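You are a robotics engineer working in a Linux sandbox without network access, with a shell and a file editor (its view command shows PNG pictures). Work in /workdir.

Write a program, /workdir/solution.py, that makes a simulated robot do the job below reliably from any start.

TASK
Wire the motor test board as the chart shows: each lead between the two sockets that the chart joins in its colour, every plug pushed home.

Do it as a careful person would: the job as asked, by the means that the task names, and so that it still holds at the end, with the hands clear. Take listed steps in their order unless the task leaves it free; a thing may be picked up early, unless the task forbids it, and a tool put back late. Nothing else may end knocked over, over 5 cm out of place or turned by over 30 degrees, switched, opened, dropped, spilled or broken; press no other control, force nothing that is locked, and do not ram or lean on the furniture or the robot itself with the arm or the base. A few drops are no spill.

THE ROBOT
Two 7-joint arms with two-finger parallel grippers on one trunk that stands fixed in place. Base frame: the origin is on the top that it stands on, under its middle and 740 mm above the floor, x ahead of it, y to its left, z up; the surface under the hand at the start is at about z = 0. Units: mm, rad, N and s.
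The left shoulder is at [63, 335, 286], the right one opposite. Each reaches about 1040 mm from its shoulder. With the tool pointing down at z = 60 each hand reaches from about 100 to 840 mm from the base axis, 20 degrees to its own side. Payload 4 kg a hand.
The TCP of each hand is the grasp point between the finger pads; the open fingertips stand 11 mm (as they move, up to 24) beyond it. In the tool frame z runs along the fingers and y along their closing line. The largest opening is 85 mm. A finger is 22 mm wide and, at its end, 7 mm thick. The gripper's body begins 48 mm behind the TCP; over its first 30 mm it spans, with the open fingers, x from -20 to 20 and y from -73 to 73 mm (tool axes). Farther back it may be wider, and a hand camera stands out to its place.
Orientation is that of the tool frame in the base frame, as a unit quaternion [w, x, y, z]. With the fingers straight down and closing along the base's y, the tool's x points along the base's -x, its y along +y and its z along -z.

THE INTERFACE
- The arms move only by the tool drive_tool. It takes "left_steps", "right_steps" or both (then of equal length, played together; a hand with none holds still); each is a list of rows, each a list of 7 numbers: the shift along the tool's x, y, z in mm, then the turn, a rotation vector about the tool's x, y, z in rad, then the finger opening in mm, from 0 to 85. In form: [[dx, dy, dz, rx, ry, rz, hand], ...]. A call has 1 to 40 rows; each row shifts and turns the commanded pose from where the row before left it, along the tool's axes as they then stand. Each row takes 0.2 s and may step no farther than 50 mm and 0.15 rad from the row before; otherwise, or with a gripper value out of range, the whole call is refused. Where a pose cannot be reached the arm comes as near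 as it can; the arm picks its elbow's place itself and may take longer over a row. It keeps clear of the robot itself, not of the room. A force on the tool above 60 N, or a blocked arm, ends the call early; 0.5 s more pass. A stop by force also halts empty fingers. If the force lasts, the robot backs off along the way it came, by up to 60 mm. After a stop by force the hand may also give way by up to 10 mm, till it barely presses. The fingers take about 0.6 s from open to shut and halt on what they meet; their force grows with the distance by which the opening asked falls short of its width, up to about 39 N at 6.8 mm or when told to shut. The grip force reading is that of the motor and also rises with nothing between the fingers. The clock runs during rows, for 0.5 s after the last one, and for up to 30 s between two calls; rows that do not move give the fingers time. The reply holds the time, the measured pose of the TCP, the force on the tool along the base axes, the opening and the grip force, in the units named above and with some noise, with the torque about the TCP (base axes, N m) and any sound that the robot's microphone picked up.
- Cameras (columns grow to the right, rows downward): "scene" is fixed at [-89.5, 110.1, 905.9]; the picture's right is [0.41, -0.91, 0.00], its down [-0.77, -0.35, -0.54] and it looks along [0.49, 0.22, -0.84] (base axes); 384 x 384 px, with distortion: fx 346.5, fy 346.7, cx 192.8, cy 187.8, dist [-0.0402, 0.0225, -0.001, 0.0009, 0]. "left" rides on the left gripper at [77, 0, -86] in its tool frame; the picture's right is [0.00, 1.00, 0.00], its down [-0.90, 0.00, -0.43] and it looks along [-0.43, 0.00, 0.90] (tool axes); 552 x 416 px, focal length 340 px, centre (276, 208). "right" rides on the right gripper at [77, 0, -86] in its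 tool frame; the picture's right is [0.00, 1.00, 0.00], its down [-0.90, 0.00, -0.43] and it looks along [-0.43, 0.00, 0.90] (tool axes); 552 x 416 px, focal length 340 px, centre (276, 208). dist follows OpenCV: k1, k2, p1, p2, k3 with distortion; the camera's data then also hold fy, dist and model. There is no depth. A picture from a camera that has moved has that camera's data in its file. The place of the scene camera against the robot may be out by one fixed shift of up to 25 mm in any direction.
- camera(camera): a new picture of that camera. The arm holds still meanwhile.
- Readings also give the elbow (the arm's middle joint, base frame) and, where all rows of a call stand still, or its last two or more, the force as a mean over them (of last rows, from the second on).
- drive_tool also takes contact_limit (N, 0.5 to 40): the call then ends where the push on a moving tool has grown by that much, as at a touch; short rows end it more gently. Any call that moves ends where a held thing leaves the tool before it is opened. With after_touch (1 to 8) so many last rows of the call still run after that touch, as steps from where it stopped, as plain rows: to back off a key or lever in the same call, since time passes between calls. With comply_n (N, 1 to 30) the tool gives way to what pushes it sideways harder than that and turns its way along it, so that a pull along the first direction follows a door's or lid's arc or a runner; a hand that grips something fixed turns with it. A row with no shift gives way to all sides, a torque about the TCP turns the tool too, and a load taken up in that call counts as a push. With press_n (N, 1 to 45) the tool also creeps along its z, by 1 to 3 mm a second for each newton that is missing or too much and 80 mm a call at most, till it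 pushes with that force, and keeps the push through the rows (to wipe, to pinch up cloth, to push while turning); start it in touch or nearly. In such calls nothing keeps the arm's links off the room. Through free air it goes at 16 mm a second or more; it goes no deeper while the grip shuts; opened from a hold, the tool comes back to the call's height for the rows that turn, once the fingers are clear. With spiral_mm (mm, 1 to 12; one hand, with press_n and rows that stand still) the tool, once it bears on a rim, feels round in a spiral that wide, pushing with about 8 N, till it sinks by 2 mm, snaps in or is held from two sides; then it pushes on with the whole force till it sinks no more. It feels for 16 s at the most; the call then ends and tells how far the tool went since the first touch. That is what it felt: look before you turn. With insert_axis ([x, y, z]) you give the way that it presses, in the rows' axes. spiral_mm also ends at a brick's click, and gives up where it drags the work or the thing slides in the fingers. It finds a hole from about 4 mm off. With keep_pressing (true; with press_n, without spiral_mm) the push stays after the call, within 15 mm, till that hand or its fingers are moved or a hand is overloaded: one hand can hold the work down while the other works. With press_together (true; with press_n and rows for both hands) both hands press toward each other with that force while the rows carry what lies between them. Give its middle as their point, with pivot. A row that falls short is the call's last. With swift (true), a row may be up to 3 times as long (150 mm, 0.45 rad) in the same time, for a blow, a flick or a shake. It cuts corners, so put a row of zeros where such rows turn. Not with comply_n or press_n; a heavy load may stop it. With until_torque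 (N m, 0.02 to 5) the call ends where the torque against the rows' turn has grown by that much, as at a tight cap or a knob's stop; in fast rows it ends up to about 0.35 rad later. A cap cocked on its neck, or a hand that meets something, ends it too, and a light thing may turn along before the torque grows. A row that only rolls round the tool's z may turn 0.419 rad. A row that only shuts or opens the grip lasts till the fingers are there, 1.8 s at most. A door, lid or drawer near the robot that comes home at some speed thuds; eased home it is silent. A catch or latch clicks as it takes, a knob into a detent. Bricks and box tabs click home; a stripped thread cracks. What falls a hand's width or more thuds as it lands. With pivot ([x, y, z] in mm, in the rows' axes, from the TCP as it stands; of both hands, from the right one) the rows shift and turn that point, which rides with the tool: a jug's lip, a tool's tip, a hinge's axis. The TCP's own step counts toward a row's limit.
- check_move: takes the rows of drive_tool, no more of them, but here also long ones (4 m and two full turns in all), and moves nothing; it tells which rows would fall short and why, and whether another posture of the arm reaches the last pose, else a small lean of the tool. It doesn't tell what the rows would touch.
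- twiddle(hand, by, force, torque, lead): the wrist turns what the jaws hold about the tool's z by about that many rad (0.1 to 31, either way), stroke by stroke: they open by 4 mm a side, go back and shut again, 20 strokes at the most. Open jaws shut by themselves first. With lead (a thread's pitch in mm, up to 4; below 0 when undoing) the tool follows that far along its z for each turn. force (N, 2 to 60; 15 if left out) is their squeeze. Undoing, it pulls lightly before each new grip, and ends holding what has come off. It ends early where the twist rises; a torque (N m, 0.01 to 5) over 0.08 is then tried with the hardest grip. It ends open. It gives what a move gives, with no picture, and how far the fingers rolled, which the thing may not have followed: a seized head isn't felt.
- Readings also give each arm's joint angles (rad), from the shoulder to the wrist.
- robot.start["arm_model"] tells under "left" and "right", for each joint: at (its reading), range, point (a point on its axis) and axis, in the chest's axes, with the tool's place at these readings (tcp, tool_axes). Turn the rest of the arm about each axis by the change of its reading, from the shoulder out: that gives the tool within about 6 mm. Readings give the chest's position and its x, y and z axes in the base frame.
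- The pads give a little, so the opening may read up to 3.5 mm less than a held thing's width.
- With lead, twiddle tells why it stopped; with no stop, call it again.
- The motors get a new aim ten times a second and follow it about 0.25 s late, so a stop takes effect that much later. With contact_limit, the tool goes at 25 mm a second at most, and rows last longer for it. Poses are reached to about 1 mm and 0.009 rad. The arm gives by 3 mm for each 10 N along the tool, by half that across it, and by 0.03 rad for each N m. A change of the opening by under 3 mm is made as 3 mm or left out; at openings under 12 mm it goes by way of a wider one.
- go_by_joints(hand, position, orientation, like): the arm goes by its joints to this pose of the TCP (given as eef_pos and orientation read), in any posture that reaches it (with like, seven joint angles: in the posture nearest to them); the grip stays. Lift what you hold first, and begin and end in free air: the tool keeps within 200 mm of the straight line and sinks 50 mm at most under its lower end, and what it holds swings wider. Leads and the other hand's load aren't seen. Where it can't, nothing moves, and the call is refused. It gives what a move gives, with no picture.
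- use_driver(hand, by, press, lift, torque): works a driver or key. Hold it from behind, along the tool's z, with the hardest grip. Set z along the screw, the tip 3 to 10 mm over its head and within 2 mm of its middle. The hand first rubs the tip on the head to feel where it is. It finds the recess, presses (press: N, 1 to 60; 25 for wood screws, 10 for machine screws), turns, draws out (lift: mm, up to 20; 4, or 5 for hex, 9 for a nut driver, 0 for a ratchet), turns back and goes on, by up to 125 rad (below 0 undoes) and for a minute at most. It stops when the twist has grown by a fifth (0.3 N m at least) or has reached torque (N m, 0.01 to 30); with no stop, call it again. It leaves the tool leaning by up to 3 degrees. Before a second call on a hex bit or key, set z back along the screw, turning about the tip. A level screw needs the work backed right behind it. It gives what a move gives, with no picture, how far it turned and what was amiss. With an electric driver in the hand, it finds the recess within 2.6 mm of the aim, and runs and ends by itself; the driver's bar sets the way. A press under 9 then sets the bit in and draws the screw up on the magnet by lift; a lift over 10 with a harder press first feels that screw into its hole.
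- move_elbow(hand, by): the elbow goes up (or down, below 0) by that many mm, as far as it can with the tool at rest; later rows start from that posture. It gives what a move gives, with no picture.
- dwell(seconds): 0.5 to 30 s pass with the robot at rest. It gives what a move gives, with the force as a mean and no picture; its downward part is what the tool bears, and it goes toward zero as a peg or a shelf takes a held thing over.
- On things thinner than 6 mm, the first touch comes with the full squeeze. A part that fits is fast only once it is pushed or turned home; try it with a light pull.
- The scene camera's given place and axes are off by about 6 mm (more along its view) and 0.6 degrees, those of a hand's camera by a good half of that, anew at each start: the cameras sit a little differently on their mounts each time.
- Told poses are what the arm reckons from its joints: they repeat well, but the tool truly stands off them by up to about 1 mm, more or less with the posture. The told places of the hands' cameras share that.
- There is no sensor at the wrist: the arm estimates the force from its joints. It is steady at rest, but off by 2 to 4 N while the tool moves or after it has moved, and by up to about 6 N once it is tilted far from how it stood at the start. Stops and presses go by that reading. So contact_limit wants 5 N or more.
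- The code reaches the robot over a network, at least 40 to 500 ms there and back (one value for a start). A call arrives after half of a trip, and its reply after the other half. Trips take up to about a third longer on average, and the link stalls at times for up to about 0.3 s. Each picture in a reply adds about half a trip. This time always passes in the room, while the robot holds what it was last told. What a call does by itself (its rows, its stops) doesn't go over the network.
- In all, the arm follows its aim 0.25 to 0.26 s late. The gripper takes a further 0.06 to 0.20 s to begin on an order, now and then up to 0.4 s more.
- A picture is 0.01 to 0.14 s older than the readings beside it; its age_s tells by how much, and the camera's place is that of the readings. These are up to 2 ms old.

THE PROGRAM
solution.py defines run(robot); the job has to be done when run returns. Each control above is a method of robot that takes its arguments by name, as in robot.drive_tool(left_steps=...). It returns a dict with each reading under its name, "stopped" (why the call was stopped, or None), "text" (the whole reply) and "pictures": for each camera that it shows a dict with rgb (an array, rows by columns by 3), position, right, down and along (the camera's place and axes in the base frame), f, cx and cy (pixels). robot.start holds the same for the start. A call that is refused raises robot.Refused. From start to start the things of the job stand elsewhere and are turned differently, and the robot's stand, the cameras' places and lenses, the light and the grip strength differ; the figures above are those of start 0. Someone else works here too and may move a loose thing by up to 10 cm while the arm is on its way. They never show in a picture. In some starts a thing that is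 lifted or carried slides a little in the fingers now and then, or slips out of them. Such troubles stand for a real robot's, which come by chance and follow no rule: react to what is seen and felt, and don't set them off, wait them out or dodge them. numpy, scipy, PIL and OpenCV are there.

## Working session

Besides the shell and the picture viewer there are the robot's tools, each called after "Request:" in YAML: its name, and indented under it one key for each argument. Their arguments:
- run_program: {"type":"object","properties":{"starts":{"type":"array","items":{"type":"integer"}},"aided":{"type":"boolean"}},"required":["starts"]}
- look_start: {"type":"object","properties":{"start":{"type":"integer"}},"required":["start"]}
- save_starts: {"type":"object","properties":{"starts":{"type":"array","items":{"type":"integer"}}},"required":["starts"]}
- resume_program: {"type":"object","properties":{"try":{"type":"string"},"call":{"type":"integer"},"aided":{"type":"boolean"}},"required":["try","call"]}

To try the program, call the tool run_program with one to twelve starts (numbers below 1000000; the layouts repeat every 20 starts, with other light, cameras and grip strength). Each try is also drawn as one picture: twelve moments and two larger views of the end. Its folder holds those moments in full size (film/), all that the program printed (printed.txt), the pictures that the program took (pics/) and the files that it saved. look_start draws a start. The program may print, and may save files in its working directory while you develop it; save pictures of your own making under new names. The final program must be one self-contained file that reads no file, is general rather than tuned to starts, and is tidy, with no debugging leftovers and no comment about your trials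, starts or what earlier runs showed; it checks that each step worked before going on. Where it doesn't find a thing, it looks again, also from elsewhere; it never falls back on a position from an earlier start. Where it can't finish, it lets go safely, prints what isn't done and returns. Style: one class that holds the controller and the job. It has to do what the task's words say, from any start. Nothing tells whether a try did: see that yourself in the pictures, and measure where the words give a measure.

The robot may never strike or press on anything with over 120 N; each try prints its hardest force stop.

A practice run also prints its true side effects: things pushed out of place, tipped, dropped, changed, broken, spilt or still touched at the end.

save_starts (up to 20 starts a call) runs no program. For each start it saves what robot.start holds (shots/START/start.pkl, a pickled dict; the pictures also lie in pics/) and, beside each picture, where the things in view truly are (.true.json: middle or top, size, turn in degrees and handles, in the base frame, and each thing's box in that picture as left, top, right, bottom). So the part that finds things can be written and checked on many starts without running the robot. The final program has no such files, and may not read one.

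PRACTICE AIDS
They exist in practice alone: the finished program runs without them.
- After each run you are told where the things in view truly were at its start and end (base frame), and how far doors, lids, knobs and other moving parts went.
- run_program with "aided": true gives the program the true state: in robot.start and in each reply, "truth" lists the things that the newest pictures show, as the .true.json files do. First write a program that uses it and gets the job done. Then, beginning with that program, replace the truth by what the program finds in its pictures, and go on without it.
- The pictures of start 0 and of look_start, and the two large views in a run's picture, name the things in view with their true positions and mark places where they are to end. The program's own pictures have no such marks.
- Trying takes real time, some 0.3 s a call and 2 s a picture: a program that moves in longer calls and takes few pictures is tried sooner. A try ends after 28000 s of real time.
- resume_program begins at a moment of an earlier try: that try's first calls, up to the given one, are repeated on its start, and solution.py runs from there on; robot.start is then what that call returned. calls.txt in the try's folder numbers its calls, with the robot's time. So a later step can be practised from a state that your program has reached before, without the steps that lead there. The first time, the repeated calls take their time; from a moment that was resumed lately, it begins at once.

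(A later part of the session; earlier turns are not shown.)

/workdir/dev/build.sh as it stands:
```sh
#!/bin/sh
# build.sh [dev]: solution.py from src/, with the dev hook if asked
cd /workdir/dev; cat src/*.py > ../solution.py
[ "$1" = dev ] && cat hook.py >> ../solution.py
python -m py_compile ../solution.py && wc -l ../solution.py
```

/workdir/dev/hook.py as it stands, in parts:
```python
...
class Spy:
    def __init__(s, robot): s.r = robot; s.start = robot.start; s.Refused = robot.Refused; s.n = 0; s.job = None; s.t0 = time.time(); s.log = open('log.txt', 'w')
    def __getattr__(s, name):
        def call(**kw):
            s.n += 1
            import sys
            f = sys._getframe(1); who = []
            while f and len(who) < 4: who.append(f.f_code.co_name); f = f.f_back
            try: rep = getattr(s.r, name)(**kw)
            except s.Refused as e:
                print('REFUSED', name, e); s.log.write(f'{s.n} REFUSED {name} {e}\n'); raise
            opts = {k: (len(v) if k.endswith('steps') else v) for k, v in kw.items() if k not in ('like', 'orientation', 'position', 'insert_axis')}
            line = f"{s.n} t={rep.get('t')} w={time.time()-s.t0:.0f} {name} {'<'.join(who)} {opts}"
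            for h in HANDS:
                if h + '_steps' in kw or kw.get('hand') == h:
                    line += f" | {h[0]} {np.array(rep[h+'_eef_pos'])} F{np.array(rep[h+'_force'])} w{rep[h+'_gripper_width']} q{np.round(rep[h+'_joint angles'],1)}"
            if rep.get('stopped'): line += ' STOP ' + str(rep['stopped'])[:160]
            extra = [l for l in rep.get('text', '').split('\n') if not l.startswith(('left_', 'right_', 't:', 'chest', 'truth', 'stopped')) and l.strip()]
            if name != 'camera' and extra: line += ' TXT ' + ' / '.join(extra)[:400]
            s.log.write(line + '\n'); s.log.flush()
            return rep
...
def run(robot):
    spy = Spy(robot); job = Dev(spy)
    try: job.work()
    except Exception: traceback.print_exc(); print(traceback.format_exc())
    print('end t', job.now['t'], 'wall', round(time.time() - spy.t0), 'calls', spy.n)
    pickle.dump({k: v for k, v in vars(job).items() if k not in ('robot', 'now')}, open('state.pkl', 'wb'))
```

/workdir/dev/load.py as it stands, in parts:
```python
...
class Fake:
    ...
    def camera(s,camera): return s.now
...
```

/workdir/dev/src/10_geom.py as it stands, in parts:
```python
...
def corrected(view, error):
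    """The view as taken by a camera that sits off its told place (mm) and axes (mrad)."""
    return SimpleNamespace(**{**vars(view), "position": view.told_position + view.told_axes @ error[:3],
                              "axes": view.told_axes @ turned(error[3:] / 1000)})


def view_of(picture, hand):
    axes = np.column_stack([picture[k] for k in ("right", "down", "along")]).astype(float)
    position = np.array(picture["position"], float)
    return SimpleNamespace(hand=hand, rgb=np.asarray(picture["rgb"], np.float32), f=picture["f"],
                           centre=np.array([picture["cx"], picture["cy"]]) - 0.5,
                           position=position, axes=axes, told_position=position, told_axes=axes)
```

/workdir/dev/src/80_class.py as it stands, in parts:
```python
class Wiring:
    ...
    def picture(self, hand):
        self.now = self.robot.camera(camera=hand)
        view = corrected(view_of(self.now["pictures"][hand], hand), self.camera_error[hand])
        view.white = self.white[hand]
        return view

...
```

Request:
run_program:
  starts: [0,2,4,7,8,12,15,16,17,19]
  aided: true

```text
start 0: the program crashed; ended at 11 s after 4 calls; force stops 0; side effects: none; picture: runs/008_start0/film.png
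truly, at the start (base frame, mm): blue lead middle [548.0, 418.0, 3.0]; blue plug middle [474.0, 512.0, 6.0], turned 39.0 degrees; blue plug middle [624.0, 327.0, 6.0], turned 41.0 degrees; brown lead middle [714.0, 374.0, 3.0]; brown plug middle [610.0, 433.0, 6.0], turned 61.0 degrees; brown plug middle [818.0, 316.0, 6.0], turned 61.0 degrees; white lead middle [358.0, 128.0, 3.0]; white plug middle [268.0, 205.0, 6.0], turned 50.0 degrees; white plug middle [449.0, 51.0, 6.0], turned 50.0 degrees; yellow lead middle [618.0, 318.0, 3.0]; yellow plug middle [563.0, 423.0, 6.0], turned 29.0 degrees; yellow plug middle [677.0, 215.0, 6.0], turned 30.0 degrees; red lead middle [369.0, 11.0, 3.0]; red plug middle [301.0, 109.0, 6.0], turned 35.0 degrees; red plug middle [438.0, -86.0, 6.0], turned 35.0 degrees; green lead middle [641.0, 504.0, 3.0]
truly, at the end (base frame, mm): blue lead middle [548.0, 418.0, 3.0]; blue plug middle [624.0, 327.0, 6.0], turned 41.0 degrees; brown lead middle [714.0, 374.0, 3.0]; brown plug middle [610.0, 433.0, 6.0], turned 61.0 degrees; white lead middle [358.0, 128.0, 3.0]; white plug middle [268.0, 205.0, 6.0], turned 50.0 degrees; white plug middle [449.0, 51.0, 6.0], turned 50.0 degrees; yellow lead middle [618.0, 318.0, 3.0]; yellow plug middle [563.0, 423.0, 6.0], turned 29.0 degrees; yellow plug middle [677.0, 215.0, 6.0], turned 30.0 degrees; red lead middle [369.0, 11.0, 3.0]; red plug middle [301.0, 109.0, 6.0], turned 35.0 degrees; red plug middle [438.0, -86.0, 6.0], turned 35.0 degrees; green lead middle [641.0, 504.0, 3.0]; green plug middle [710.0, 407.0, 6.0], turned 35.0 degrees; purple lead middle [181.0, 126.0, 3.0]
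Traceback (most recent call last):
  File "solution.py", line 629, in run
    try: job.work()
         ~~~~~~~~^^
  File "solution.py", line 576, in work
    self.find_board()
    ~~~~~~~~~~~~~~~^^
  File "solution.py", line 572, in find_board
    views += [self.look(target, 290, hands=[hand], roll=roll) for roll in rolls]
              ~~~~~~~~~^^^^^^^^^^^^^^^^^^^^^^^^^^^^^^^^^^^^^^
  File "solution.py", line 550, in look
    return self.picture(hand)
           ~~~~~~~~~~~~^^^^^^
  File "solution.py", line 623, in picture
    d.update(board=s.board, pose={h: s.pose(h) for h in HANDS}, truth=s.now.get('truth'), t=s.now['t'], call=s.robot.n, width=s.now[hand + '_gripper_width'])
                                     ~~~~~~^^^
  File "solution.py", line 391, in pose
    w, x, y, z = self.now[f"{hand}_orientation"]
                 ~~~~~~~~^^^^^^^^^^^^^^^^^^^^^^^
KeyError: 'left_orientation'
Traceback (most recent call last):
  File "solution.py", line 629, in run
    try: job.work()
         ~~~~~~~~^^
  File "solution.py", line 576, in work
    self.find_board()
    ~~~~~~~~~~~~~~~^^
  File "solution.py", line 572, in find_board
    views += [self.look(target, 290, hands=[hand], roll=roll) for roll in rolls]
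              ~~~~~~~~~^^^^^^^^^^^^^^^^^^^^^^^^^^^^^^^^^^^^^^
  File "solution.py", line 550, in look
    return self.picture(hand)
           ~~~~~~~~~~~~^^^^^^
  File "solution.py", line 623, in picture
    d.update(board=s.board, pose={h: s.pose(h) for h in HANDS}, truth=s.now.get('truth'), t=s.now['t'], call=s.robot.n, width=s.now[hand + '_gripper_width'])
                                     ~~~~~~^^^
  File "solution.py", line 391, in pose
    w, x, y, z = self.now[f"{hand}_orientation"]
                 ~~~~~~~~^^^^^^^^^^^^^^^^^^^^^^^
KeyError: 'left_orientation'

Traceback (most recent call last):
  File "solution.py", line 631, in run
    print('end t', job.now['t'], 'wall', round(time.time() - spy.t0), 'calls', spy.n)
                   ~~~~~~~^^^^^
KeyError: 't'

start 2: the program crashed; ended at 9 s after 3 calls; force stops 0; side effects: none; picture: runs/008_start2/film.png
truly, at the start (base frame, mm): blue lead middle [450.0, 289.0, 3.0]; blue plug middle [363.0, 371.0, 6.0], turned 47.0 degrees; blue plug middle [537.0, 209.0, 6.0], turned 47.0 degrees; brown lead middle [455.0, 382.0, 3.0]; brown plug middle [351.0, 440.0, 6.0], turned 61.0 degrees; brown plug middle [559.0, 325.0, 6.0], turned 61.0 degrees; white lead middle [175.0, 99.0, 3.0]; white plug middle [129.0, 208.0, 6.0], turned 18.0 degrees; white plug middle [235.0, -3.0, 6.0], turned 32.0 degrees; yellow lead middle [557.0, 240.0, 3.0]; yellow plug middle [464.0, 314.0, 6.0], turned 52.0 degrees; yellow plug middle [651.0, 168.0, 6.0], turned 52.0 degrees; red lead middle [159.0, 38.0, 3.0]; red plug middle [78.0, 125.0, 6.0], turned 41.0 degrees; red plug middle [244.0, -46.0, 6.0], turned 46.0 degrees; green lead middle [577.0, 352.0, 3.0]
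truly, at the end (base frame, mm): blue lead middle [450.0, 289.0, 3.0]; blue plug middle [363.0, 371.0, 6.0], turned 47.0 degrees; blue plug middle [537.0, 209.0, 6.0], turned 47.0 degrees; brown lead middle [455.0, 382.0, 3.0]; brown plug middle [351.0, 440.0, 6.0], turned 61.0 degrees; brown plug middle [559.0, 325.0, 6.0], turned 61.0 degrees; white lead middle [175.0, 99.0, 3.0]; white plug middle [129.0, 208.0, 6.0], turned 18.0 degrees; white plug middle [235.0, -3.0, 6.0], turned 32.0 degrees; yellow lead middle [557.0, 240.0, 3.0]; yellow plug middle [464.0, 314.0, 6.0], turned 52.0 degrees; yellow plug middle [651.0, 168.0, 6.0], turned 52.0 degrees; red lead middle [159.0, 38.0, 3.0]; red plug middle [78.0, 125.0, 6.0], turned 41.0 degrees; red plug middle [244.0, -46.0, 6.0], turned 46.0 degrees; green lead middle [577.0, 352.0, 3.0]
Traceback (most recent call last):
  File "solution.py", line 629, in run
    try: job.work()
         ~~~~~~~~^^
  File "solution.py", line 576, in work
    self.find_board()
    ~~~~~~~~~~~~~~~^^
  File "solution.py", line 572, in find_board
    views += [self.look(target, 290, hands=[hand], roll=roll) for roll in rolls]
              ~~~~~~~~~^^^^^^^^^^^^^^^^^^^^^^^^^^^^^^^^^^^^^^
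  File "solution.py", line 550, in look
    return self.picture(hand)
           ~~~~~~~~~~~~^^^^^^
  File "solution.py", line 623, in picture
    d.update(board=s.board, pose={h: s.pose(h) for h in HANDS}, truth=s.now.get('truth'), t=s.now['t'], call=s.robot.n, width=s.now[hand + '_gripper_width'])
                                     ~~~~~~^^^
  File "solution.py", line 391, in pose
    w, x, y, z = self.now[f"{hand}_orientation"]
                 ~~~~~~~~^^^^^^^^^^^^^^^^^^^^^^^
KeyError: 'left_orientation'
Traceback (most recent call last):
  File "solution.py", line 629, in run
    try: job.work()
         ~~~~~~~~^^
  File "solution.py", line 576, in work
    self.find_board()
    ~~~~~~~~~~~~~~~^^
  File "solution.py", line 572, in find_board
    views += [self.look(target, 290, hands=[hand], roll=roll) for roll in rolls]
              ~~~~~~~~~^^^^^^^^^^^^^^^^^^^^^^^^^^^^^^^^^^^^^^
  File "solution.py", line 550, in look
    return self.picture(hand)
           ~~~~~~~~~~~~^^^^^^
  File "solution.py", line 623, in picture
    d.update(board=s.board, pose={h: s.pose(h) for h in HANDS}, truth=s.now.get('truth'), t=s.now['t'], call=s.robot.n, width=s.now[hand + '_gripper_width'])
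                                     ~~~~~~^^^
  File "solution.py", line 391, in pose
    w, x, y, z = self.now[f"{hand}_orientation"]
                 ~~~~~~~~^^^^^^^^^^^^^^^^^^^^^^^
KeyError: 'left_orientation'

Traceback (most recent call last):
  File "solution.py", line 631, in run
    print('end t', job.now['t'], 'wall', round(time.time() - spy.t0), 'calls', spy.n)
                   ~~~~~~~^^^^^
KeyError: 't'

start 4: the program crashed; ended at 3 s after 2 calls; force stops 0; side effects: none; picture: runs/008_start4/film.png
truly, at the start (base frame, mm): blue lead middle [333.0, 61.0, 3.0]; blue plug middle [215.0, 75.0, 6.0], turned 88.0 degrees; blue plug middle [451.0, 47.0, 6.0], turned 86.0 degrees; brown lead middle [422.0, 59.0, 5.0]; brown plug middle [305.0, 39.0, 6.0], turned 102.0 degrees; brown plug middle [541.0, 66.0, 6.0], turned 89.0 degrees; white lead middle [271.0, -318.0, 3.0]; white plug middle [154.0, -337.0, 6.0], turned 99.0 degrees; white plug middle [389.0, -299.0, 6.0], turned 99.0 degrees; yellow lead middle [267.0, 96.0, 3.0]; yellow plug middle [148.0, 98.0, 6.0], turned 89.0 degrees; yellow plug middle [386.0, 95.0, 6.0], turned 89.0 degrees; red lead middle [416.0, -350.0, 4.0]; red plug middle [307.0, -397.0, 8.0], turned 114.0 degrees; red plug middle [525.0, -304.0, 6.0], turned 113.0 degrees; green lead middle [248.0, 147.0, 3.0]
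truly, at the end (base frame, mm): blue lead middle [333.0, 61.0, 3.0]; blue plug middle [215.0, 75.0, 6.0], turned 88.0 degrees; blue plug middle [451.0, 47.0, 6.0], turned 86.0 degrees; brown lead middle [422.0, 59.0, 5.0]; brown plug middle [305.0, 39.0, 6.0], turned 102.0 degrees; brown plug middle [541.0, 66.0, 6.0], turned 89.0 degrees; white lead middle [271.0, -318.0, 3.0]; white plug middle [154.0, -337.0, 6.0], turned 99.0 degrees; white plug middle [389.0, -299.0, 6.0], turned 99.0 degrees; yellow lead middle [267.0, 96.0, 3.0]; yellow plug middle [148.0, 98.0, 6.0], turned 89.0 degrees; yellow plug middle [386.0, 95.0, 6.0], turned 89.0 degrees; red lead middle [416.0, -350.0, 4.0]; red plug middle [307.0, -397.0, 8.0], turned 114.0 degrees; red plug middle [525.0, -304.0, 6.0], turned 113.0 degrees; green lead middle [248.0, 147.0, 3.0]
all last):
  File "solution.py", line 629, in run
    try: job.work()
         ~~~~~~~~^^
  File "solution.py", line 576, in work
    self.find_board()
    ~~~~~~~~~~~~~~~^^
  File "solution.py", line 561, in find_board
    for view in itertools.chain(first, elsewhere):
                ~~~~~~~~~~~~~~~^^^^^^^^^^^^^^^^^^
  File "solution.py", line 557, in <genexpr>
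    elsewhere = (self.look(middle + shift, 450, hands=[hand]) for shift, hand in (
                 ~~~~~~~~~^^^^^^^^^^^^^^^^^^^^^^^^^^^^^^^^^^^
  File "solution.py", line 550, in look
    return self.picture(hand)
           ~~~~~~~~~~~~^^^^^^
  File "solution.py", line 623, in picture
    d.update(board=s.board, pose={h: s.pose(h) for h in HANDS}, truth=s.now.get('truth'), t=s.now['t'], call=s.robot.n, width=s.now[hand + '_gripper_width'])
                                     ~~~~~~^^^
  File "solution.py", line 391, in pose
    w, x, y, z = self.now[f"{hand}_orientation"]
                 ~~~~~~~~^^^^^^^^^^^^^^^^^^^^^^^
KeyError: 'left_orientation'
Traceback (most recent call last):
  File "solution.py", line 629, in run
    try: job.work()
         ~~~~~~~~^^
  File "solution.py", line 576, in work
    self.find_board()
    ~~~~~~~~~~~~~~~^^
  File "solution.py", line 561, in find_board
    for view in itertools.chain(first, elsewhere):
                ~~~~~~~~~~~~~~~^^^^^^^^^^^^^^^^^^
  File "solution.py", line 557, in <genexpr>
    elsewhere = (self.look(middle + shift, 450, hands=[hand]) for shift, hand in (
                 ~~~~~~~~~^^^^^^^^^^^^^^^^^^^^^^^^^^^^^^^^^^^
  File "solution.py", line 550, in look
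    return self.picture(hand)
           ~~~~~~~~~~~~^^^^^^
  File "solution.py", line 623, in picture
    d.update(board=s.board, pose={h: s.pose(h) for h in HANDS}, truth=s.now.get('truth'), t=s.now['t'], call=s.robot.n, width=s.now[hand + '_gripper_width'])
                                     ~~~~~~^^^
  File "solution.py", line 391, in pose
    w, x, y, z = self.now[f"{hand}_orientation"]
                 ~~~~~~~~^^^^^^^^^^^^^^^^^^^^^^^
KeyError: 'left_orientation'

Traceback (most recent call last):
  File "solution.py", line 631, in run
    print('end t', job.now['t'], 'wall', round(time.time() - spy.t0), 'calls', spy.n)
                   ~~~~~~~^^^^^
KeyError: 't'

start 7: the program crashed; ended at 2 s after 2 calls; force stops 0; side effects: none; picture: runs/008_start7/film.png
truly, at the start (base frame, mm): blue lead middle [241.0, 151.0, 3.0]; blue plug middle [358.0, 174.0, 6.0], turned 100.0 degrees; brown lead middle [451.0, 239.0, 3.0]; brown plug middle [333.0, 254.0, 6.0], turned 83.0 degrees; brown plug middle [569.0, 224.0, 6.0], turned 83.0 degrees; white lead middle [458.0, -171.0, 3.0]; white plug middle [344.0, -138.0, 6.0], turned 82.0 degrees; white plug middle [569.0, -212.0, 6.0], turned 73.0 degrees; yellow lead middle [300.0, 243.0, 3.0]; yellow plug middle [418.0, 226.0, 6.0], turned 81.0 degrees; red lead middle [427.0, -163.0, 5.0]; red plug middle [321.0, -216.0, 6.0], turned 116.0 degrees; red plug middle [533.0, -109.0, 6.0], turned 116.0 degrees; green lead middle [439.0, 321.0, 3.0]; green plug middle [324.0, 350.0, 6.0], turned 76.0 degrees; green plug middle [555.0, 293.0, 6.0], turned 76.0 degrees
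truly, at the end (base frame, mm): blue lead middle [241.0, 151.0, 3.0]; blue plug middle [126.0, 122.0, 6.0], turned 106.0 degrees; blue plug middle [358.0, 174.0, 6.0], turned 100.0 degrees; brown lead middle [451.0, 239.0, 3.0]; brown plug middle [333.0, 254.0, 6.0], turned 83.0 degrees; brown plug middle [569.0, 224.0, 6.0], turned 83.0 degrees; white lead middle [458.0, -171.0, 3.0]; white plug middle [344.0, -138.0, 6.0], turned 82.0 degrees; white plug middle [569.0, -212.0, 6.0], turned 73.0 degrees; yellow lead middle [300.0, 243.0, 3.0]; yellow plug middle [182.0, 263.0, 6.0], turned 81.0 degrees; yellow plug middle [418.0, 226.0, 6.0], turned 81.0 degrees; red lead middle [427.0, -163.0, 5.0]; red plug middle [321.0, -216.0, 6.0], turned 116.0 degrees; red plug middle [533.0, -109.0, 6.0], turned 116.0 degrees; green lead middle [439.0, 321.0, 3.0]
all last):
  File "solution.py", line 629, in run
    try: job.work()
         ~~~~~~~~^^
  File "solution.py", line 576, in work
    self.find_board()
    ~~~~~~~~~~~~~~~^^
  File "solution.py", line 561, in find_board
    for view in itertools.chain(first, elsewhere):
                ~~~~~~~~~~~~~~~^^^^^^^^^^^^^^^^^^
  File "solution.py", line 557, in <genexpr>
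    elsewhere = (self.look(middle + shift, 450, hands=[hand]) for shift, hand in (
                 ~~~~~~~~~^^^^^^^^^^^^^^^^^^^^^^^^^^^^^^^^^^^
  File "solution.py", line 550, in look
    return self.picture(hand)
           ~~~~~~~~~~~~^^^^^^
  File "solution.py", line 623, in picture
    d.update(board=s.board, pose={h: s.pose(h) for h in HANDS}, truth=s.now.get('truth'), t=s.now['t'], call=s.robot.n, width=s.now[hand + '_gripper_width'])
                                     ~~~~~~^^^
  File "solution.py", line 391, in pose
    w, x, y, z = self.now[f"{hand}_orientation"]
                 ~~~~~~~~^^^^^^^^^^^^^^^^^^^^^^^
KeyError: 'left_orientation'
Traceback (most recent call last):
  File "solution.py", line 629, in run
    try: job.work()
         ~~~~~~~~^^
  File "solution.py", line 576, in work
    self.find_board()
    ~~~~~~~~~~~~~~~^^
  File "solution.py", line 561, in find_board
    for view in itertools.chain(first, elsewhere):
                ~~~~~~~~~~~~~~~^^^^^^^^^^^^^^^^^^
  File "solution.py", line 557, in <genexpr>
    elsewhere = (self.look(middle + shift, 450, hands=[hand]) for shift, hand in (
                 ~~~~~~~~~^^^^^^^^^^^^^^^^^^^^^^^^^^^^^^^^^^^
  File "solution.py", line 550, in look
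    return self.picture(hand)
           ~~~~~~~~~~~~^^^^^^
  File "solution.py", line 623, in picture
    d.update(board=s.board, pose={h: s.pose(h) for h in HANDS}, truth=s.now.get('truth'), t=s.now['t'], call=s.robot.n, width=s.now[hand + '_gripper_width'])
                                     ~~~~~~^^^
  File "solution.py", line 391, in pose
    w, x, y, z = self.now[f"{hand}_orientation"]
                 ~~~~~~~~^^^^^^^^^^^^^^^^^^^^^^^
KeyError: 'left_orientation'

Traceback (most recent call last):
  File "solution.py", line 631, in run
    print('end t', job.now['t'], 'wall', round(time.time() - spy.t0), 'calls', spy.n)
                   ~~~~~~~^^^^^
KeyError: 't'

start 8: the program crashed; ended at 9 s after 3 calls; force stops 0; side effects: none; picture: runs/008_start8/film.png
truly, at the start (base frame, mm): blue lead middle [538.0, 415.0, 3.0]; blue plug middle [470.0, 513.0, 6.0], turned 35.0 degrees; blue plug middle [607.0, 318.0, 6.0], turned 35.0 degrees; brown lead middle [690.0, 397.0, 3.0]; brown plug middle [604.0, 479.0, 6.0], turned 47.0 degrees; brown plug middle [777.0, 316.0, 6.0], turned 47.0 degrees; white lead middle [261.0, 185.0, 3.0]; white plug middle [354.0, 112.0, 6.0], turned 52.0 degrees; yellow lead middle [670.0, 329.0, 3.0]; yellow plug middle [582.0, 408.0, 6.0], turned 48.0 degrees; yellow plug middle [760.0, 250.0, 6.0], turned 48.0 degrees; red lead middle [225.0, 131.0, 3.0]; red plug middle [317.0, 55.0, 6.0], turned 50.0 degrees; green lead middle [707.0, 453.0, 3.0]; green plug middle [622.0, 536.0, 6.0], turned 46.0 degrees; green plug middle [794.0, 371.0, 6.0], turned 46.0 degrees
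truly, at the end (base frame, mm): blue lead middle [538.0, 415.0, 3.0]; blue plug middle [470.0, 513.0, 6.0], turned 35.0 degrees; blue plug middle [607.0, 318.0, 6.0], turned 35.0 degrees; brown lead middle [690.0, 397.0, 3.0]; brown plug middle [604.0, 479.0, 6.0], turned 47.0 degrees; brown plug middle [777.0, 316.0, 6.0], turned 47.0 degrees; white lead middle [261.0, 185.0, 3.0]; white plug middle [167.0, 259.0, 6.0], turned 52.0 degrees; white plug middle [354.0, 112.0, 6.0], turned 52.0 degrees; yellow lead middle [670.0, 329.0, 3.0]; yellow plug middle [582.0, 408.0, 6.0], turned 48.0 degrees; yellow plug middle [760.0, 250.0, 6.0], turned 48.0 degrees; red lead middle [225.0, 131.0, 3.0]; red plug middle [134.0, 208.0, 6.0], turned 50.0 degrees; red plug middle [317.0, 55.0, 6.0], turned 50.0 degrees; green lead middle [707.0, 453.0, 3.0]
Traceback (most recent call last):
  File "solution.py", line 629, in run
    try: job.work()
         ~~~~~~~~^^
  File "solution.py", line 576, in work
    self.find_board()
    ~~~~~~~~~~~~~~~^^
  File "solution.py", line 572, in find_board
    views += [self.look(target, 290, hands=[hand], roll=roll) for roll in rolls]
              ~~~~~~~~~^^^^^^^^^^^^^^^^^^^^^^^^^^^^^^^^^^^^^^
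  File "solution.py", line 550, in look
    return self.picture(hand)
           ~~~~~~~~~~~~^^^^^^
  File "solution.py", line 623, in picture
    d.update(board=s.board, pose={h: s.pose(h) for h in HANDS}, truth=s.now.get('truth'), t=s.now['t'], call=s.robot.n, width=s.now[hand + '_gripper_width'])
                                     ~~~~~~^^^
  File "solution.py", line 391, in pose
    w, x, y, z = self.now[f"{hand}_orientation"]
                 ~~~~~~~~^^^^^^^^^^^^^^^^^^^^^^^
KeyError: 'left_orientation'
Traceback (most recent call last):
  File "solution.py", line 629, in run
    try: job.work()
         ~~~~~~~~^^
  File "solution.py", line 576, in work
    self.find_board()
    ~~~~~~~~~~~~~~~^^
  File "solution.py", line 572, in find_board
    views += [self.look(target, 290, hands=[hand], roll=roll) for roll in rolls]
              ~~~~~~~~~^^^^^^^^^^^^^^^^^^^^^^^^^^^^^^^^^^^^^^
  File "solution.py", line 550, in look
    return self.picture(hand)
           ~~~~~~~~~~~~^^^^^^
  File "solution.py", line 623, in picture
    d.update(board=s.board, pose={h: s.pose(h) for h in HANDS}, truth=s.now.get('truth'), t=s.now['t'], call=s.robot.n, width=s.now[hand + '_gripper_width'])
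                                     ~~~~~~^^^
  File "solution.py", line 391, in pose
    w, x, y, z = self.now[f"{hand}_orientation"]
                 ~~~~~~~~^^^^^^^^^^^^^^^^^^^^^^^
KeyError: 'left_orientation'

Traceback (most recent call last):
  File "solution.py", line 631, in run
    print('end t', job.now['t'], 'wall', round(time.time() - spy.t0), 'calls', spy.n)
                   ~~~~~~~^^^^^
KeyError: 't'

start 12: the program crashed; ended at 7 s after 3 calls; force stops 0; side effects: none; picture: runs/008_start12/film.png
truly, at the start (base frame, mm): blue lead middle [566.0, 396.0, 3.0]; blue plug middle [480.0, 478.0, 6.0], turned 47.0 degrees; blue plug middle [653.0, 315.0, 6.0], turned 47.0 degrees; brown lead middle [667.0, 476.0, 5.0]; brown plug middle [557.0, 519.0, 6.0], turned 69.0 degrees; brown plug middle [774.0, 424.0, 6.0], turned 58.0 degrees; white lead middle [301.0, 185.0, 3.0]; white plug middle [225.0, 277.0, 6.0], turned 37.0 degrees; white plug middle [378.0, 95.0, 6.0], turned 37.0 degrees; yellow lead middle [627.0, 308.0, 3.0]; yellow plug middle [529.0, 375.0, 6.0], turned 56.0 degrees; yellow plug middle [726.0, 242.0, 6.0], turned 56.0 degrees; red lead middle [366.0, 102.0, 6.0]; red plug middle [305.0, 205.0, 6.0], turned 29.0 degrees; red plug middle [433.0, 5.0, 6.0], turned 37.0 degrees; green lead middle [673.0, 462.0, 3.0]
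truly, at the end (base frame, mm): blue lead middle [566.0, 396.0, 3.0]; blue plug middle [480.0, 478.0, 6.0], turned 47.0 degrees; blue plug middle [653.0, 315.0, 6.0], turned 47.0 degrees; brown lead middle [667.0, 476.0, 5.0]; brown plug middle [557.0, 519.0, 6.0], turned 69.0 degrees; brown plug middle [774.0, 424.0, 6.0], turned 58.0 degrees; white lead middle [301.0, 185.0, 3.0]; white plug middle [225.0, 277.0, 6.0], turned 37.0 degrees; white plug middle [378.0, 95.0, 6.0], turned 37.0 degrees; yellow lead middle [627.0, 308.0, 3.0]; yellow plug middle [529.0, 375.0, 6.0], turned 56.0 degrees; yellow plug middle [726.0, 242.0, 6.0], turned 56.0 degrees; red lead middle [366.0, 102.0, 6.0]; red plug middle [305.0, 205.0, 6.0], turned 29.0 degrees; red plug middle [433.0, 5.0, 6.0], turned 37.0 degrees; green lead middle [673.0, 462.0, 3.0]
Traceback (most recent call last):
  File "solution.py", line 629, in run
    try: job.work()
         ~~~~~~~~^^
  File "solution.py", line 576, in work
    self.find_board()
    ~~~~~~~~~~~~~~~^^
  File "solution.py", line 572, in find_board
    views += [self.look(target, 290, hands=[hand], roll=roll) for roll in rolls]
              ~~~~~~~~~^^^^^^^^^^^^^^^^^^^^^^^^^^^^^^^^^^^^^^
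  File "solution.py", line 550, in look
    return self.picture(hand)
           ~~~~~~~~~~~~^^^^^^
  File "solution.py", line 623, in picture
    d.update(board=s.board, pose={h: s.pose(h) for h in HANDS}, truth=s.now.get('truth'), t=s.now['t'], call=s.robot.n, width=s.now[hand + '_gripper_width'])
                                     ~~~~~~^^^
  File "solution.py", line 391, in pose
    w, x, y, z = self.now[f"{hand}_orientation"]
                 ~~~~~~~~^^^^^^^^^^^^^^^^^^^^^^^
KeyError: 'left_orientation'
Traceback (most recent call last):
  File "solution.py", line 629, in run
    try: job.work()
         ~~~~~~~~^^
  File "solution.py", line 576, in work
    self.find_board()
    ~~~~~~~~~~~~~~~^^
  File "solution.py", line 572, in find_board
    views += [self.look(target, 290, hands=[hand], roll=roll) for roll in rolls]
              ~~~~~~~~~^^^^^^^^^^^^^^^^^^^^^^^^^^^^^^^^^^^^^^
  File "solution.py", line 550, in look
    return self.picture(hand)
           ~~~~~~~~~~~~^^^^^^
  File "solution.py", line 623, in picture
    d.update(board=s.board, pose={h: s.pose(h) for h in HANDS}, truth=s.now.get('truth'), t=s.now['t'], call=s.robot.n, width=s.now[hand + '_gripper_width'])
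                                     ~~~~~~^^^
  File "solution.py", line 391, in pose
    w, x, y, z = self.now[f"{hand}_orientation"]
                 ~~~~~~~~^^^^^^^^^^^^^^^^^^^^^^^
KeyError: 'left_orientation'

Traceback (most recent call last):
  File "solution.py", line 631, in run
    print('end t', job.now['t'], 'wall', round(time.time() - spy.t0), 'calls', spy.n)
                   ~~~~~~~^^^^^
KeyError: 't'

start 15: the program crashed; ended at 8 s after 3 calls; force stops 0; side effects: none; picture: runs/008_start15/film.png
truly, at the start (base frame, mm): blue lead middle [434.0, 284.0, 3.0]; blue plug middle [342.0, 359.0, 6.0], turned 51.0 degrees; blue plug middle [527.0, 210.0, 6.0], turned 51.0 degrees; brown lead middle [507.0, 352.0, 3.0]; brown plug middle [424.0, 437.0, 6.0], turned 45.0 degrees; brown plug middle [591.0, 268.0, 6.0], turned 45.0 degrees; white lead middle [230.0, 64.0, 17.0]; white plug middle [148.0, 146.0, 6.0], turned 37.0 degrees; white plug middle [332.0, 9.0, 36.0], turned 69.0 degrees; yellow lead middle [526.0, 268.0, 3.0]; yellow plug middle [434.0, 344.0, 6.0], turned 51.0 degrees; yellow plug middle [618.0, 194.0, 6.0], turned 51.0 degrees; red lead middle [254.0, -28.0, 3.0]; red plug middle [161.0, 47.0, 6.0], turned 51.0 degrees; red plug middle [348.0, -100.0, 6.0], turned 52.0 degrees; green lead middle [583.0, 347.0, 3.0]
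truly, at the end (base frame, mm): blue lead middle [434.0, 284.0, 3.0]; blue plug middle [527.0, 210.0, 6.0], turned 51.0 degrees; brown lead middle [507.0, 352.0, 3.0]; brown plug middle [591.0, 268.0, 6.0], turned 45.0 degrees; white lead middle [230.0, 64.0, 17.0]; white plug middle [148.0, 146.0, 6.0], turned 37.0 degrees; white plug middle [332.0, 9.0, 36.0], turned 69.0 degrees; yellow lead middle [526.0, 268.0, 3.0]; yellow plug middle [434.0, 344.0, 6.0], turned 51.0 degrees; yellow plug middle [618.0, 194.0, 6.0], turned 51.0 degrees; red lead middle [254.0, -28.0, 3.0]; red plug middle [161.0, 47.0, 6.0], turned 51.0 degrees; red plug middle [348.0, -100.0, 6.0], turned 52.0 degrees; green lead middle [583.0, 347.0, 3.0]; green plug middle [656.0, 253.0, 6.0], turned 38.0 degrees; purple lead middle [96.0, 41.0, 3.0]
Traceback (most recent call last):
  File "solution.py", line 629, in run
    try: job.work()
         ~~~~~~~~^^
  File "solution.py", line 576, in work
    self.find_board()
    ~~~~~~~~~~~~~~~^^
  File "solution.py", line 572, in find_board
    views += [self.look(target, 290, hands=[hand], roll=roll) for roll in rolls]
              ~~~~~~~~~^^^^^^^^^^^^^^^^^^^^^^^^^^^^^^^^^^^^^^
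  File "solution.py", line 550, in look
    return self.picture(hand)
           ~~~~~~~~~~~~^^^^^^
  File "solution.py", line 623, in picture
    d.update(board=s.board, pose={h: s.pose(h) for h in HANDS}, truth=s.now.get('truth'), t=s.now['t'], call=s.robot.n, width=s.now[hand + '_gripper_width'])
                                     ~~~~~~^^^
  File "solution.py", line 391, in pose
    w, x, y, z = self.now[f"{hand}_orientation"]
                 ~~~~~~~~^^^^^^^^^^^^^^^^^^^^^^^
KeyError: 'left_orientation'
Traceback (most recent call last):
  File "solution.py", line 629, in run
    try: job.work()
         ~~~~~~~~^^
  File "solution.py", line 576, in work
    self.find_board()
    ~~~~~~~~~~~~~~~^^
  File "solution.py", line 572, in find_board
    views += [self.look(target, 290, hands=[hand], roll=roll) for roll in rolls]
              ~~~~~~~~~^^^^^^^^^^^^^^^^^^^^^^^^^^^^^^^^^^^^^^
  File "solution.py", line 550, in look
    return self.picture(hand)
           ~~~~~~~~~~~~^^^^^^
  File "solution.py", line 623, in picture
    d.update(board=s.board, pose={h: s.pose(h) for h in HANDS}, truth=s.now.get('truth'), t=s.now['t'], call=s.robot.n, width=s.now[hand + '_gripper_width'])
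                                     ~~~~~~^^^
  File "solution.py", line 391, in pose
    w, x, y, z = self.now[f"{hand}_orientation"]
                 ~~~~~~~~^^^^^^^^^^^^^^^^^^^^^^^
KeyError: 'left_orientation'

Traceback (most recent call last):
  File "solution.py", line 631, in run
    print('end t', job.now['t'], 'wall', round(time.time() - spy.t0), 'calls', spy.n)
                   ~~~~~~~^^^^^
KeyError: 't'

start 16: the program crashed; ended at 9 s after 3 calls; force stops 0; side effects: none; picture: runs/008_start16/film.png
truly, at the start (base frame, mm): blue lead middle [231.0, 124.0, 3.0]; blue plug middle [112.0, 125.0, 6.0], turned 90.0 degrees; blue plug middle [350.0, 124.0, 6.0], turned 90.0 degrees; brown lead middle [367.0, 199.0, 3.0]; brown plug middle [248.0, 196.0, 6.0], turned 91.0 degrees; brown plug middle [486.0, 202.0, 6.0], turned 91.0 degrees; white lead middle [380.0, -197.0, 3.0]; white plug middle [261.0, -189.0, 6.0], turned 86.0 degrees; white plug middle [498.0, -205.0, 6.0], turned 86.0 degrees; yellow lead middle [253.0, 163.0, 3.0]; yellow plug middle [134.0, 165.0, 6.0], turned 89.0 degrees; yellow plug middle [372.0, 162.0, 6.0], turned 89.0 degrees; red lead middle [421.0, -265.0, 3.0]; red plug middle [303.0, -246.0, 6.0], turned 81.0 degrees; red plug middle [538.0, -282.0, 6.0], turned 81.0 degrees; green lead middle [234.0, 218.0, 3.0]
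truly, at the end (base frame, mm): blue lead middle [231.0, 124.0, 3.0]; blue plug middle [112.0, 125.0, 6.0], turned 90.0 degrees; blue plug middle [350.0, 124.0, 6.0], turned 90.0 degrees; brown lead middle [367.0, 199.0, 3.0]; brown plug middle [248.0, 196.0, 6.0], turned 91.0 degrees; brown plug middle [486.0, 202.0, 6.0], turned 91.0 degrees; white lead middle [380.0, -197.0, 3.0]; white plug middle [261.0, -189.0, 6.0], turned 86.0 degrees; white plug middle [498.0, -205.0, 6.0], turned 86.0 degrees; yellow lead middle [253.0, 163.0, 3.0]; yellow plug middle [134.0, 165.0, 6.0], turned 89.0 degrees; yellow plug middle [372.0, 162.0, 6.0], turned 89.0 degrees; red lead middle [421.0, -265.0, 3.0]; red plug middle [303.0, -246.0, 6.0], turned 81.0 degrees; red plug middle [538.0, -282.0, 6.0], turned 81.0 degrees; green lead middle [234.0, 218.0, 3.0]
all last):
  File "solution.py", line 629, in run
    try: job.work()
         ~~~~~~~~^^
  File "solution.py", line 576, in work
    self.find_board()
    ~~~~~~~~~~~~~~~^^
  File "solution.py", line 561, in find_board
    for view in itertools.chain(first, elsewhere):
                ~~~~~~~~~~~~~~~^^^^^^^^^^^^^^^^^^
  File "solution.py", line 557, in <genexpr>
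    elsewhere = (self.look(middle + shift, 450, hands=[hand]) for shift, hand in (
                 ~~~~~~~~~^^^^^^^^^^^^^^^^^^^^^^^^^^^^^^^^^^^
  File "solution.py", line 550, in look
    return self.picture(hand)
           ~~~~~~~~~~~~^^^^^^
  File "solution.py", line 623, in picture
    d.update(board=s.board, pose={h: s.pose(h) for h in HANDS}, truth=s.now.get('truth'), t=s.now['t'], call=s.robot.n, width=s.now[hand + '_gripper_width'])
                                     ~~~~~~^^^
  File "solution.py", line 391, in pose
    w, x, y, z = self.now[f"{hand}_orientation"]
                 ~~~~~~~~^^^^^^^^^^^^^^^^^^^^^^^
KeyError: 'left_orientation'
Traceback (most recent call last):
  File "solution.py", line 629, in run
    try: job.work()
         ~~~~~~~~^^
  File "solution.py", line 576, in work
    self.find_board()
    ~~~~~~~~~~~~~~~^^
  File "solution.py", line 561, in find_board
    for view in itertools.chain(first, elsewhere):
                ~~~~~~~~~~~~~~~^^^^^^^^^^^^^^^^^^
  File "solution.py", line 557, in <genexpr>
    elsewhere = (self.look(middle + shift, 450, hands=[hand]) for shift, hand in (
                 ~~~~~~~~~^^^^^^^^^^^^^^^^^^^^^^^^^^^^^^^^^^^
  File "solution.py", line 550, in look
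    return self.picture(hand)
           ~~~~~~~~~~~~^^^^^^
  File "solution.py", line 623, in picture
    d.update(board=s.board, pose={h: s.pose(h) for h in HANDS}, truth=s.now.get('truth'), t=s.now['t'], call=s.robot.n, width=s.now[hand + '_gripper_width'])
                                     ~~~~~~^^^
  File "solution.py", line 391, in pose
    w, x, y, z = self.now[f"{hand}_orientation"]
                 ~~~~~~~~^^^^^^^^^^^^^^^^^^^^^^^
KeyError: 'left_orientation'

Traceback (most recent call last):
  File "solution.py", line 631, in run
    print('end t', job.now['t'], 'wall', round(time.time() - spy.t0), 'calls', spy.n)
                   ~~~~~~~^^^^^
KeyError: 't'

start 17: the program crashed; ended at 6 s after 3 calls; force stops 0; side effects: none; picture: runs/008_start17/film.png
truly, at the start (base frame, mm): blue lead middle [247.0, 52.0, 3.0]; blue plug middle [129.0, 34.0, 6.0], turned 99.0 degrees; blue plug middle [364.0, 71.0, 6.0], turned 99.0 degrees; brown lead middle [460.0, 170.0, 3.0]; brown plug middle [341.0, 168.0, 6.0], turned 91.0 degrees; brown plug middle [579.0, 173.0, 6.0], turned 91.0 degrees; white lead middle [406.0, -291.0, 6.0]; white plug middle [297.0, -335.0, 6.0], turned 119.0 degrees; white plug middle [523.0, -270.0, 6.0], turned 95.0 degrees; yellow lead middle [377.0, 106.0, 3.0]; yellow plug middle [259.0, 119.0, 6.0], turned 84.0 degrees; yellow plug middle [496.0, 95.0, 6.0], turned 84.0 degrees; red lead middle [301.0, -285.0, 3.0]; red plug middle [185.0, -260.0, 6.0], turned 79.0 degrees; red plug middle [418.0, -309.0, 6.0], turned 79.0 degrees; green lead middle [358.0, 215.0, 3.0]
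truly, at the end (base frame, mm): blue lead middle [247.0, 52.0, 3.0]; blue plug middle [129.0, 34.0, 6.0], turned 99.0 degrees; blue plug middle [364.0, 71.0, 6.0], turned 99.0 degrees; brown lead middle [460.0, 170.0, 3.0]; brown plug middle [341.0, 168.0, 6.0], turned 91.0 degrees; brown plug middle [579.0, 173.0, 6.0], turned 91.0 degrees; white lead middle [406.0, -291.0, 6.0]; white plug middle [297.0, -335.0, 6.0], turned 119.0 degrees; white plug middle [523.0, -270.0, 6.0], turned 95.0 degrees; yellow lead middle [377.0, 106.0, 3.0]; yellow plug middle [259.0, 119.0, 6.0], turned 84.0 degrees; yellow plug middle [496.0, 95.0, 6.0], turned 84.0 degrees; red lead middle [301.0, -285.0, 3.0]; red plug middle [185.0, -260.0, 6.0], turned 79.0 degrees; red plug middle [418.0, -309.0, 6.0], turned 79.0 degrees; green lead middle [358.0, 215.0, 3.0]
all last):
  File "solution.py", line 629, in run
    try: job.work()
         ~~~~~~~~^^
  File "solution.py", line 576, in work
    self.find_board()
    ~~~~~~~~~~~~~~~^^
  File "solution.py", line 561, in find_board
    for view in itertools.chain(first, elsewhere):
                ~~~~~~~~~~~~~~~^^^^^^^^^^^^^^^^^^
  File "solution.py", line 557, in <genexpr>
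    elsewhere = (self.look(middle + shift, 450, hands=[hand]) for shift, hand in (
                 ~~~~~~~~~^^^^^^^^^^^^^^^^^^^^^^^^^^^^^^^^^^^
  File "solution.py", line 550, in look
    return self.picture(hand)
           ~~~~~~~~~~~~^^^^^^
  File "solution.py", line 623, in picture
    d.update(board=s.board, pose={h: s.pose(h) for h in HANDS}, truth=s.now.get('truth'), t=s.now['t'], call=s.robot.n, width=s.now[hand + '_gripper_width'])
                                     ~~~~~~^^^
  File "solution.py", line 391, in pose
    w, x, y, z = self.now[f"{hand}_orientation"]
                 ~~~~~~~~^^^^^^^^^^^^^^^^^^^^^^^
KeyError: 'left_orientation'
Traceback (most recent call last):
  File "solution.py", line 629, in run
    try: job.work()
         ~~~~~~~~^^
  File "solution.py", line 576, in work
    self.find_board()
    ~~~~~~~~~~~~~~~^^
  File "solution.py", line 561, in find_board
    for view in itertools.chain(first, elsewhere):
                ~~~~~~~~~~~~~~~^^^^^^^^^^^^^^^^^^
  File "solution.py", line 557, in <genexpr>
    elsewhere = (self.look(middle + shift, 450, hands=[hand]) for shift, hand in (
                 ~~~~~~~~~^^^^^^^^^^^^^^^^^^^^^^^^^^^^^^^^^^^
  File "solution.py", line 550, in look
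    return self.picture(hand)
           ~~~~~~~~~~~~^^^^^^
  File "solution.py", line 623, in picture
    d.update(board=s.board, pose={h: s.pose(h) for h in HANDS}, truth=s.now.get('truth'), t=s.now['t'], call=s.robot.n, width=s.now[hand + '_gripper_width'])
                                     ~~~~~~^^^
  File "solution.py", line 391, in pose
    w, x, y, z = self.now[f"{hand}_orientation"]
                 ~~~~~~~~^^^^^^^^^^^^^^^^^^^^^^^
KeyError: 'left_orientation'

Traceback (most recent call last):
  File "solution.py", line 631, in run
    print('end t', job.now['t'], 'wall', round(time.time() - spy.t0), 'calls', spy.n)
                   ~~~~~~~^^^^^
KeyError: 't'

start 19: the program crashed; ended at 9 s after 3 calls; force stops 0; side effects: none; picture: runs/008_start19/film.png
truly, at the start (base frame, mm): blue lead middle [651.0, 354.0, 3.0]; blue plug middle [556.0, 427.0, 6.0], turned 53.0 degrees; blue plug middle [746.0, 283.0, 6.0], turned 53.0 degrees; brown lead middle [742.0, 412.0, 3.0]; brown plug middle [649.0, 487.0, 6.0], turned 52.0 degrees; brown plug middle [835.0, 339.0, 6.0], turned 52.0 degrees; white lead middle [439.0, 84.0, 3.0]; white plug middle [358.0, 171.0, 6.0], turned 43.0 degrees; white plug middle [520.0, -4.0, 6.0], turned 43.0 degrees; yellow lead middle [654.0, 438.0, 3.0]; yellow plug middle [577.0, 529.0, 6.0], turned 41.0 degrees; yellow plug middle [733.0, 349.0, 6.0], turned 41.0 degrees; red lead middle [375.0, 100.0, 3.0]; red plug middle [296.0, 189.0, 6.0], turned 42.0 degrees; red plug middle [454.0, 11.0, 6.0], turned 42.0 degrees; green lead middle [642.0, 545.0, 3.0]
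truly, at the end (base frame, mm): blue lead middle [651.0, 354.0, 3.0]; blue plug middle [556.0, 427.0, 6.0], turned 53.0 degrees; blue plug middle [746.0, 283.0, 6.0], turned 53.0 degrees; brown lead middle [742.0, 412.0, 3.0]; brown plug middle [649.0, 487.0, 6.0], turned 52.0 degrees; brown plug middle [835.0, 339.0, 6.0], turned 52.0 degrees; white lead middle [439.0, 84.0, 3.0]; white plug middle [358.0, 171.0, 6.0], turned 43.0 degrees; white plug middle [520.0, -4.0, 6.0], turned 43.0 degrees; yellow lead middle [654.0, 438.0, 3.0]; yellow plug middle [577.0, 529.0, 6.0], turned 41.0 degrees; yellow plug middle [733.0, 349.0, 6.0], turned 41.0 degrees; red lead middle [375.0, 100.0, 3.0]; red plug middle [296.0, 189.0, 6.0], turned 42.0 degrees; red plug middle [454.0, 11.0, 6.0], turned 42.0 degrees; green lead middle [642.0, 545.0, 3.0]
Traceback (most recent call last):
  File "solution.py", line 629, in run
    try: job.work()
         ~~~~~~~~^^
  File "solution.py", line 576, in work
    self.find_board()
    ~~~~~~~~~~~~~~~^^
  File "solution.py", line 572, in find_board
    views += [self.look(target, 290, hands=[hand], roll=roll) for roll in rolls]
              ~~~~~~~~~^^^^^^^^^^^^^^^^^^^^^^^^^^^^^^^^^^^^^^
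  File "solution.py", line 550, in look
    return self.picture(hand)
           ~~~~~~~~~~~~^^^^^^
  File "solution.py", line 623, in picture
    d.update(board=s.board, pose={h: s.pose(h) for h in HANDS}, truth=s.now.get('truth'), t=s.now['t'], call=s.robot.n, width=s.now[hand + '_gripper_width'])
                                     ~~~~~~^^^
  File "solution.py", line 391, in pose
    w, x, y, z = self.now[f"{hand}_orientation"]
                 ~~~~~~~~^^^^^^^^^^^^^^^^^^^^^^^
KeyError: 'left_orientation'
Traceback (most recent call last):
  File "solution.py", line 629, in run
    try: job.work()
         ~~~~~~~~^^
  File "solution.py", line 576, in work
    self.find_board()
    ~~~~~~~~~~~~~~~^^
  File "solution.py", line 572, in find_board
    views += [self.look(target, 290, hands=[hand], roll=roll) for roll in rolls]
              ~~~~~~~~~^^^^^^^^^^^^^^^^^^^^^^^^^^^^^^^^^^^^^^
  File "solution.py", line 550, in look
    return self.picture(hand)
           ~~~~~~~~~~~~^^^^^^
  File "solution.py", line 623, in picture
    d.update(board=s.board, pose={h: s.pose(h) for h in HANDS}, truth=s.now.get('truth'), t=s.now['t'], call=s.robot.n, width=s.now[hand + '_gripper_width'])
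                                     ~~~~~~^^^
  File "solution.py", line 391, in pose
    w, x, y, z = self.now[f"{hand}_orientation"]
                 ~~~~~~~~^^^^^^^^^^^^^^^^^^^^^^^
KeyError: 'left_orientation'

Traceback (most recent call last):
  File "solution.py", line 631, in run
    print('end t', job.now['t'], 'wall', round(time.time() - spy.t0), 'calls', spy.n)
                   ~~~~~~~^^^^^
KeyError: 't'
```

```bash
cd /workdir; ls runs; cut -c1-250 runs/*_start4/log.txt
```

```text
002_start1
003_start3
004_start3
005_start3
006_start3
007_start3
008_start0
008_start12
008_start15
008_start16
008_start17
008_start19
008_start2
008_start4
008_start7
008_start8
1 t=2.9 w=2 drive_tool drive<travel<look<<genexpr> {'right_steps': 10} | r [ 364.2 -109.2  345.2] F[ 1.3 -0.7 -0.2] w85.2 q[ 1.3  0.4  0.8  1.4 -0.1  1.7 -2.3] TXT right joints allow a turn about the tool's z of: [1.571, -5.76]
2 t=None w=2 camera picture<picture<look<<genexpr> {'camera': 'right'}
```

```bash
cd /workdir/dev; rm -rf ../runs/008_*; python - <<'E'
s=open('src/80_class.py').read()
s=s.replace('''        self.now = self.robot.camera(camera=hand)
        view = corrected(view_of(self.now["pictures"][hand], hand), self.camera_error[hand])
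''','''        picture = self.robot.camera(camera=hand)["pictures"][hand]
        view = corrected(view_of(picture, hand), self.camera_error[hand])
''')
open('src/80_class.py','w').write(s)
s=open('hook.py').read()
s=s.replace("except Exception: traceback.print_exc(); print(traceback.format_exc())","except Exception: print(traceback.format_exc()[-700:])")
s=s.replace("'truth', 'stopped'))","'truth', 'stopped', 'right joints allow', 'left joints allow'))")
s=s.replace("            if rep.get('stopped'):","            if name == 'camera' and rep.get('truth'): s.truth = rep['truth']\n            if rep.get('stopped'):").replace("s.job = None;","s.truth = None;").replace("truth=s.now.get('truth')","truth=s.robot.truth")
open('hook.py','w').write(s)
E
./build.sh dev
```

```text
633 ../solution.py
```

Request:
run_program:
  starts: [4]
  aided: true

```text
start 4: the program ran to its end; ended at 88 s after 38 calls; force stops 0; side effects: none; picture: runs/009_start4/film.png
truly, at the start (base frame, mm): blue lead middle [333.0, 61.0, 3.0]; blue plug middle [215.0, 75.0, 6.0], turned 88.0 degrees; blue plug middle [451.0, 47.0, 6.0], turned 86.0 degrees; brown lead middle [422.0, 59.0, 5.0]; brown plug middle [305.0, 39.0, 6.0], turned 102.0 degrees; brown plug middle [541.0, 66.0, 6.0], turned 89.0 degrees; white lead middle [271.0, -318.0, 3.0]; white plug middle [154.0, -337.0, 6.0], turned 99.0 degrees; white plug middle [389.0, -299.0, 6.0], turned 99.0 degrees; yellow lead middle [267.0, 96.0, 3.0]; yellow plug middle [148.0, 98.0, 6.0], turned 89.0 degrees; yellow plug middle [386.0, 95.0, 6.0], turned 89.0 degrees; red lead middle [416.0, -350.0, 4.0]; red plug middle [307.0, -397.0, 8.0], turned 114.0 degrees; red plug middle [525.0, -304.0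, 6.0], turned 113.0 degrees; green lead middle [248.0, 147.0, 3.0]
truly, at the end (base frame, mm): blue lead middle [333.0, 61.0, 3.0]; blue plug middle [215.0, 75.0, 6.0], turned 88.0 degrees; blue plug middle [451.0, 47.0, 6.0], turned 86.0 degrees; brown lead middle [422.0, 59.0, 5.0]; brown plug middle [305.0, 39.0, 6.0], turned 102.0 degrees; brown plug middle [541.0, 66.0, 6.0], turned 89.0 degrees; white lead middle [271.0, -318.0, 3.0]; white plug middle [154.0, -337.0, 6.0], turned 99.0 degrees; white plug middle [389.0, -299.0, 6.0], turned 99.0 degrees; yellow lead middle [267.0, 96.0, 3.0]; yellow plug middle [148.0, 98.0, 6.0], turned 89.0 degrees; yellow plug middle [386.0, 95.0, 6.0], turned 89.0 degrees; red lead middle [416.0, -350.0, 4.0]; red plug middle [307.0, -397.0, 8.0], turned 114.0 degrees; red plug middle [525.0, -304.0, 6.0], turned 113.0 degrees; green lead middle [248.0, 147.0, 3.0]
board [332.2 -99.4  -0.3] {'left': array([ 1.5,  1. ,  0.1,  3.1, -2.1,  4. ]), 'right': array([ 1.4,  2.3,  6.5, -5. , -6. ,  1.7])}
end t 87.8 wall 54 calls 38
```

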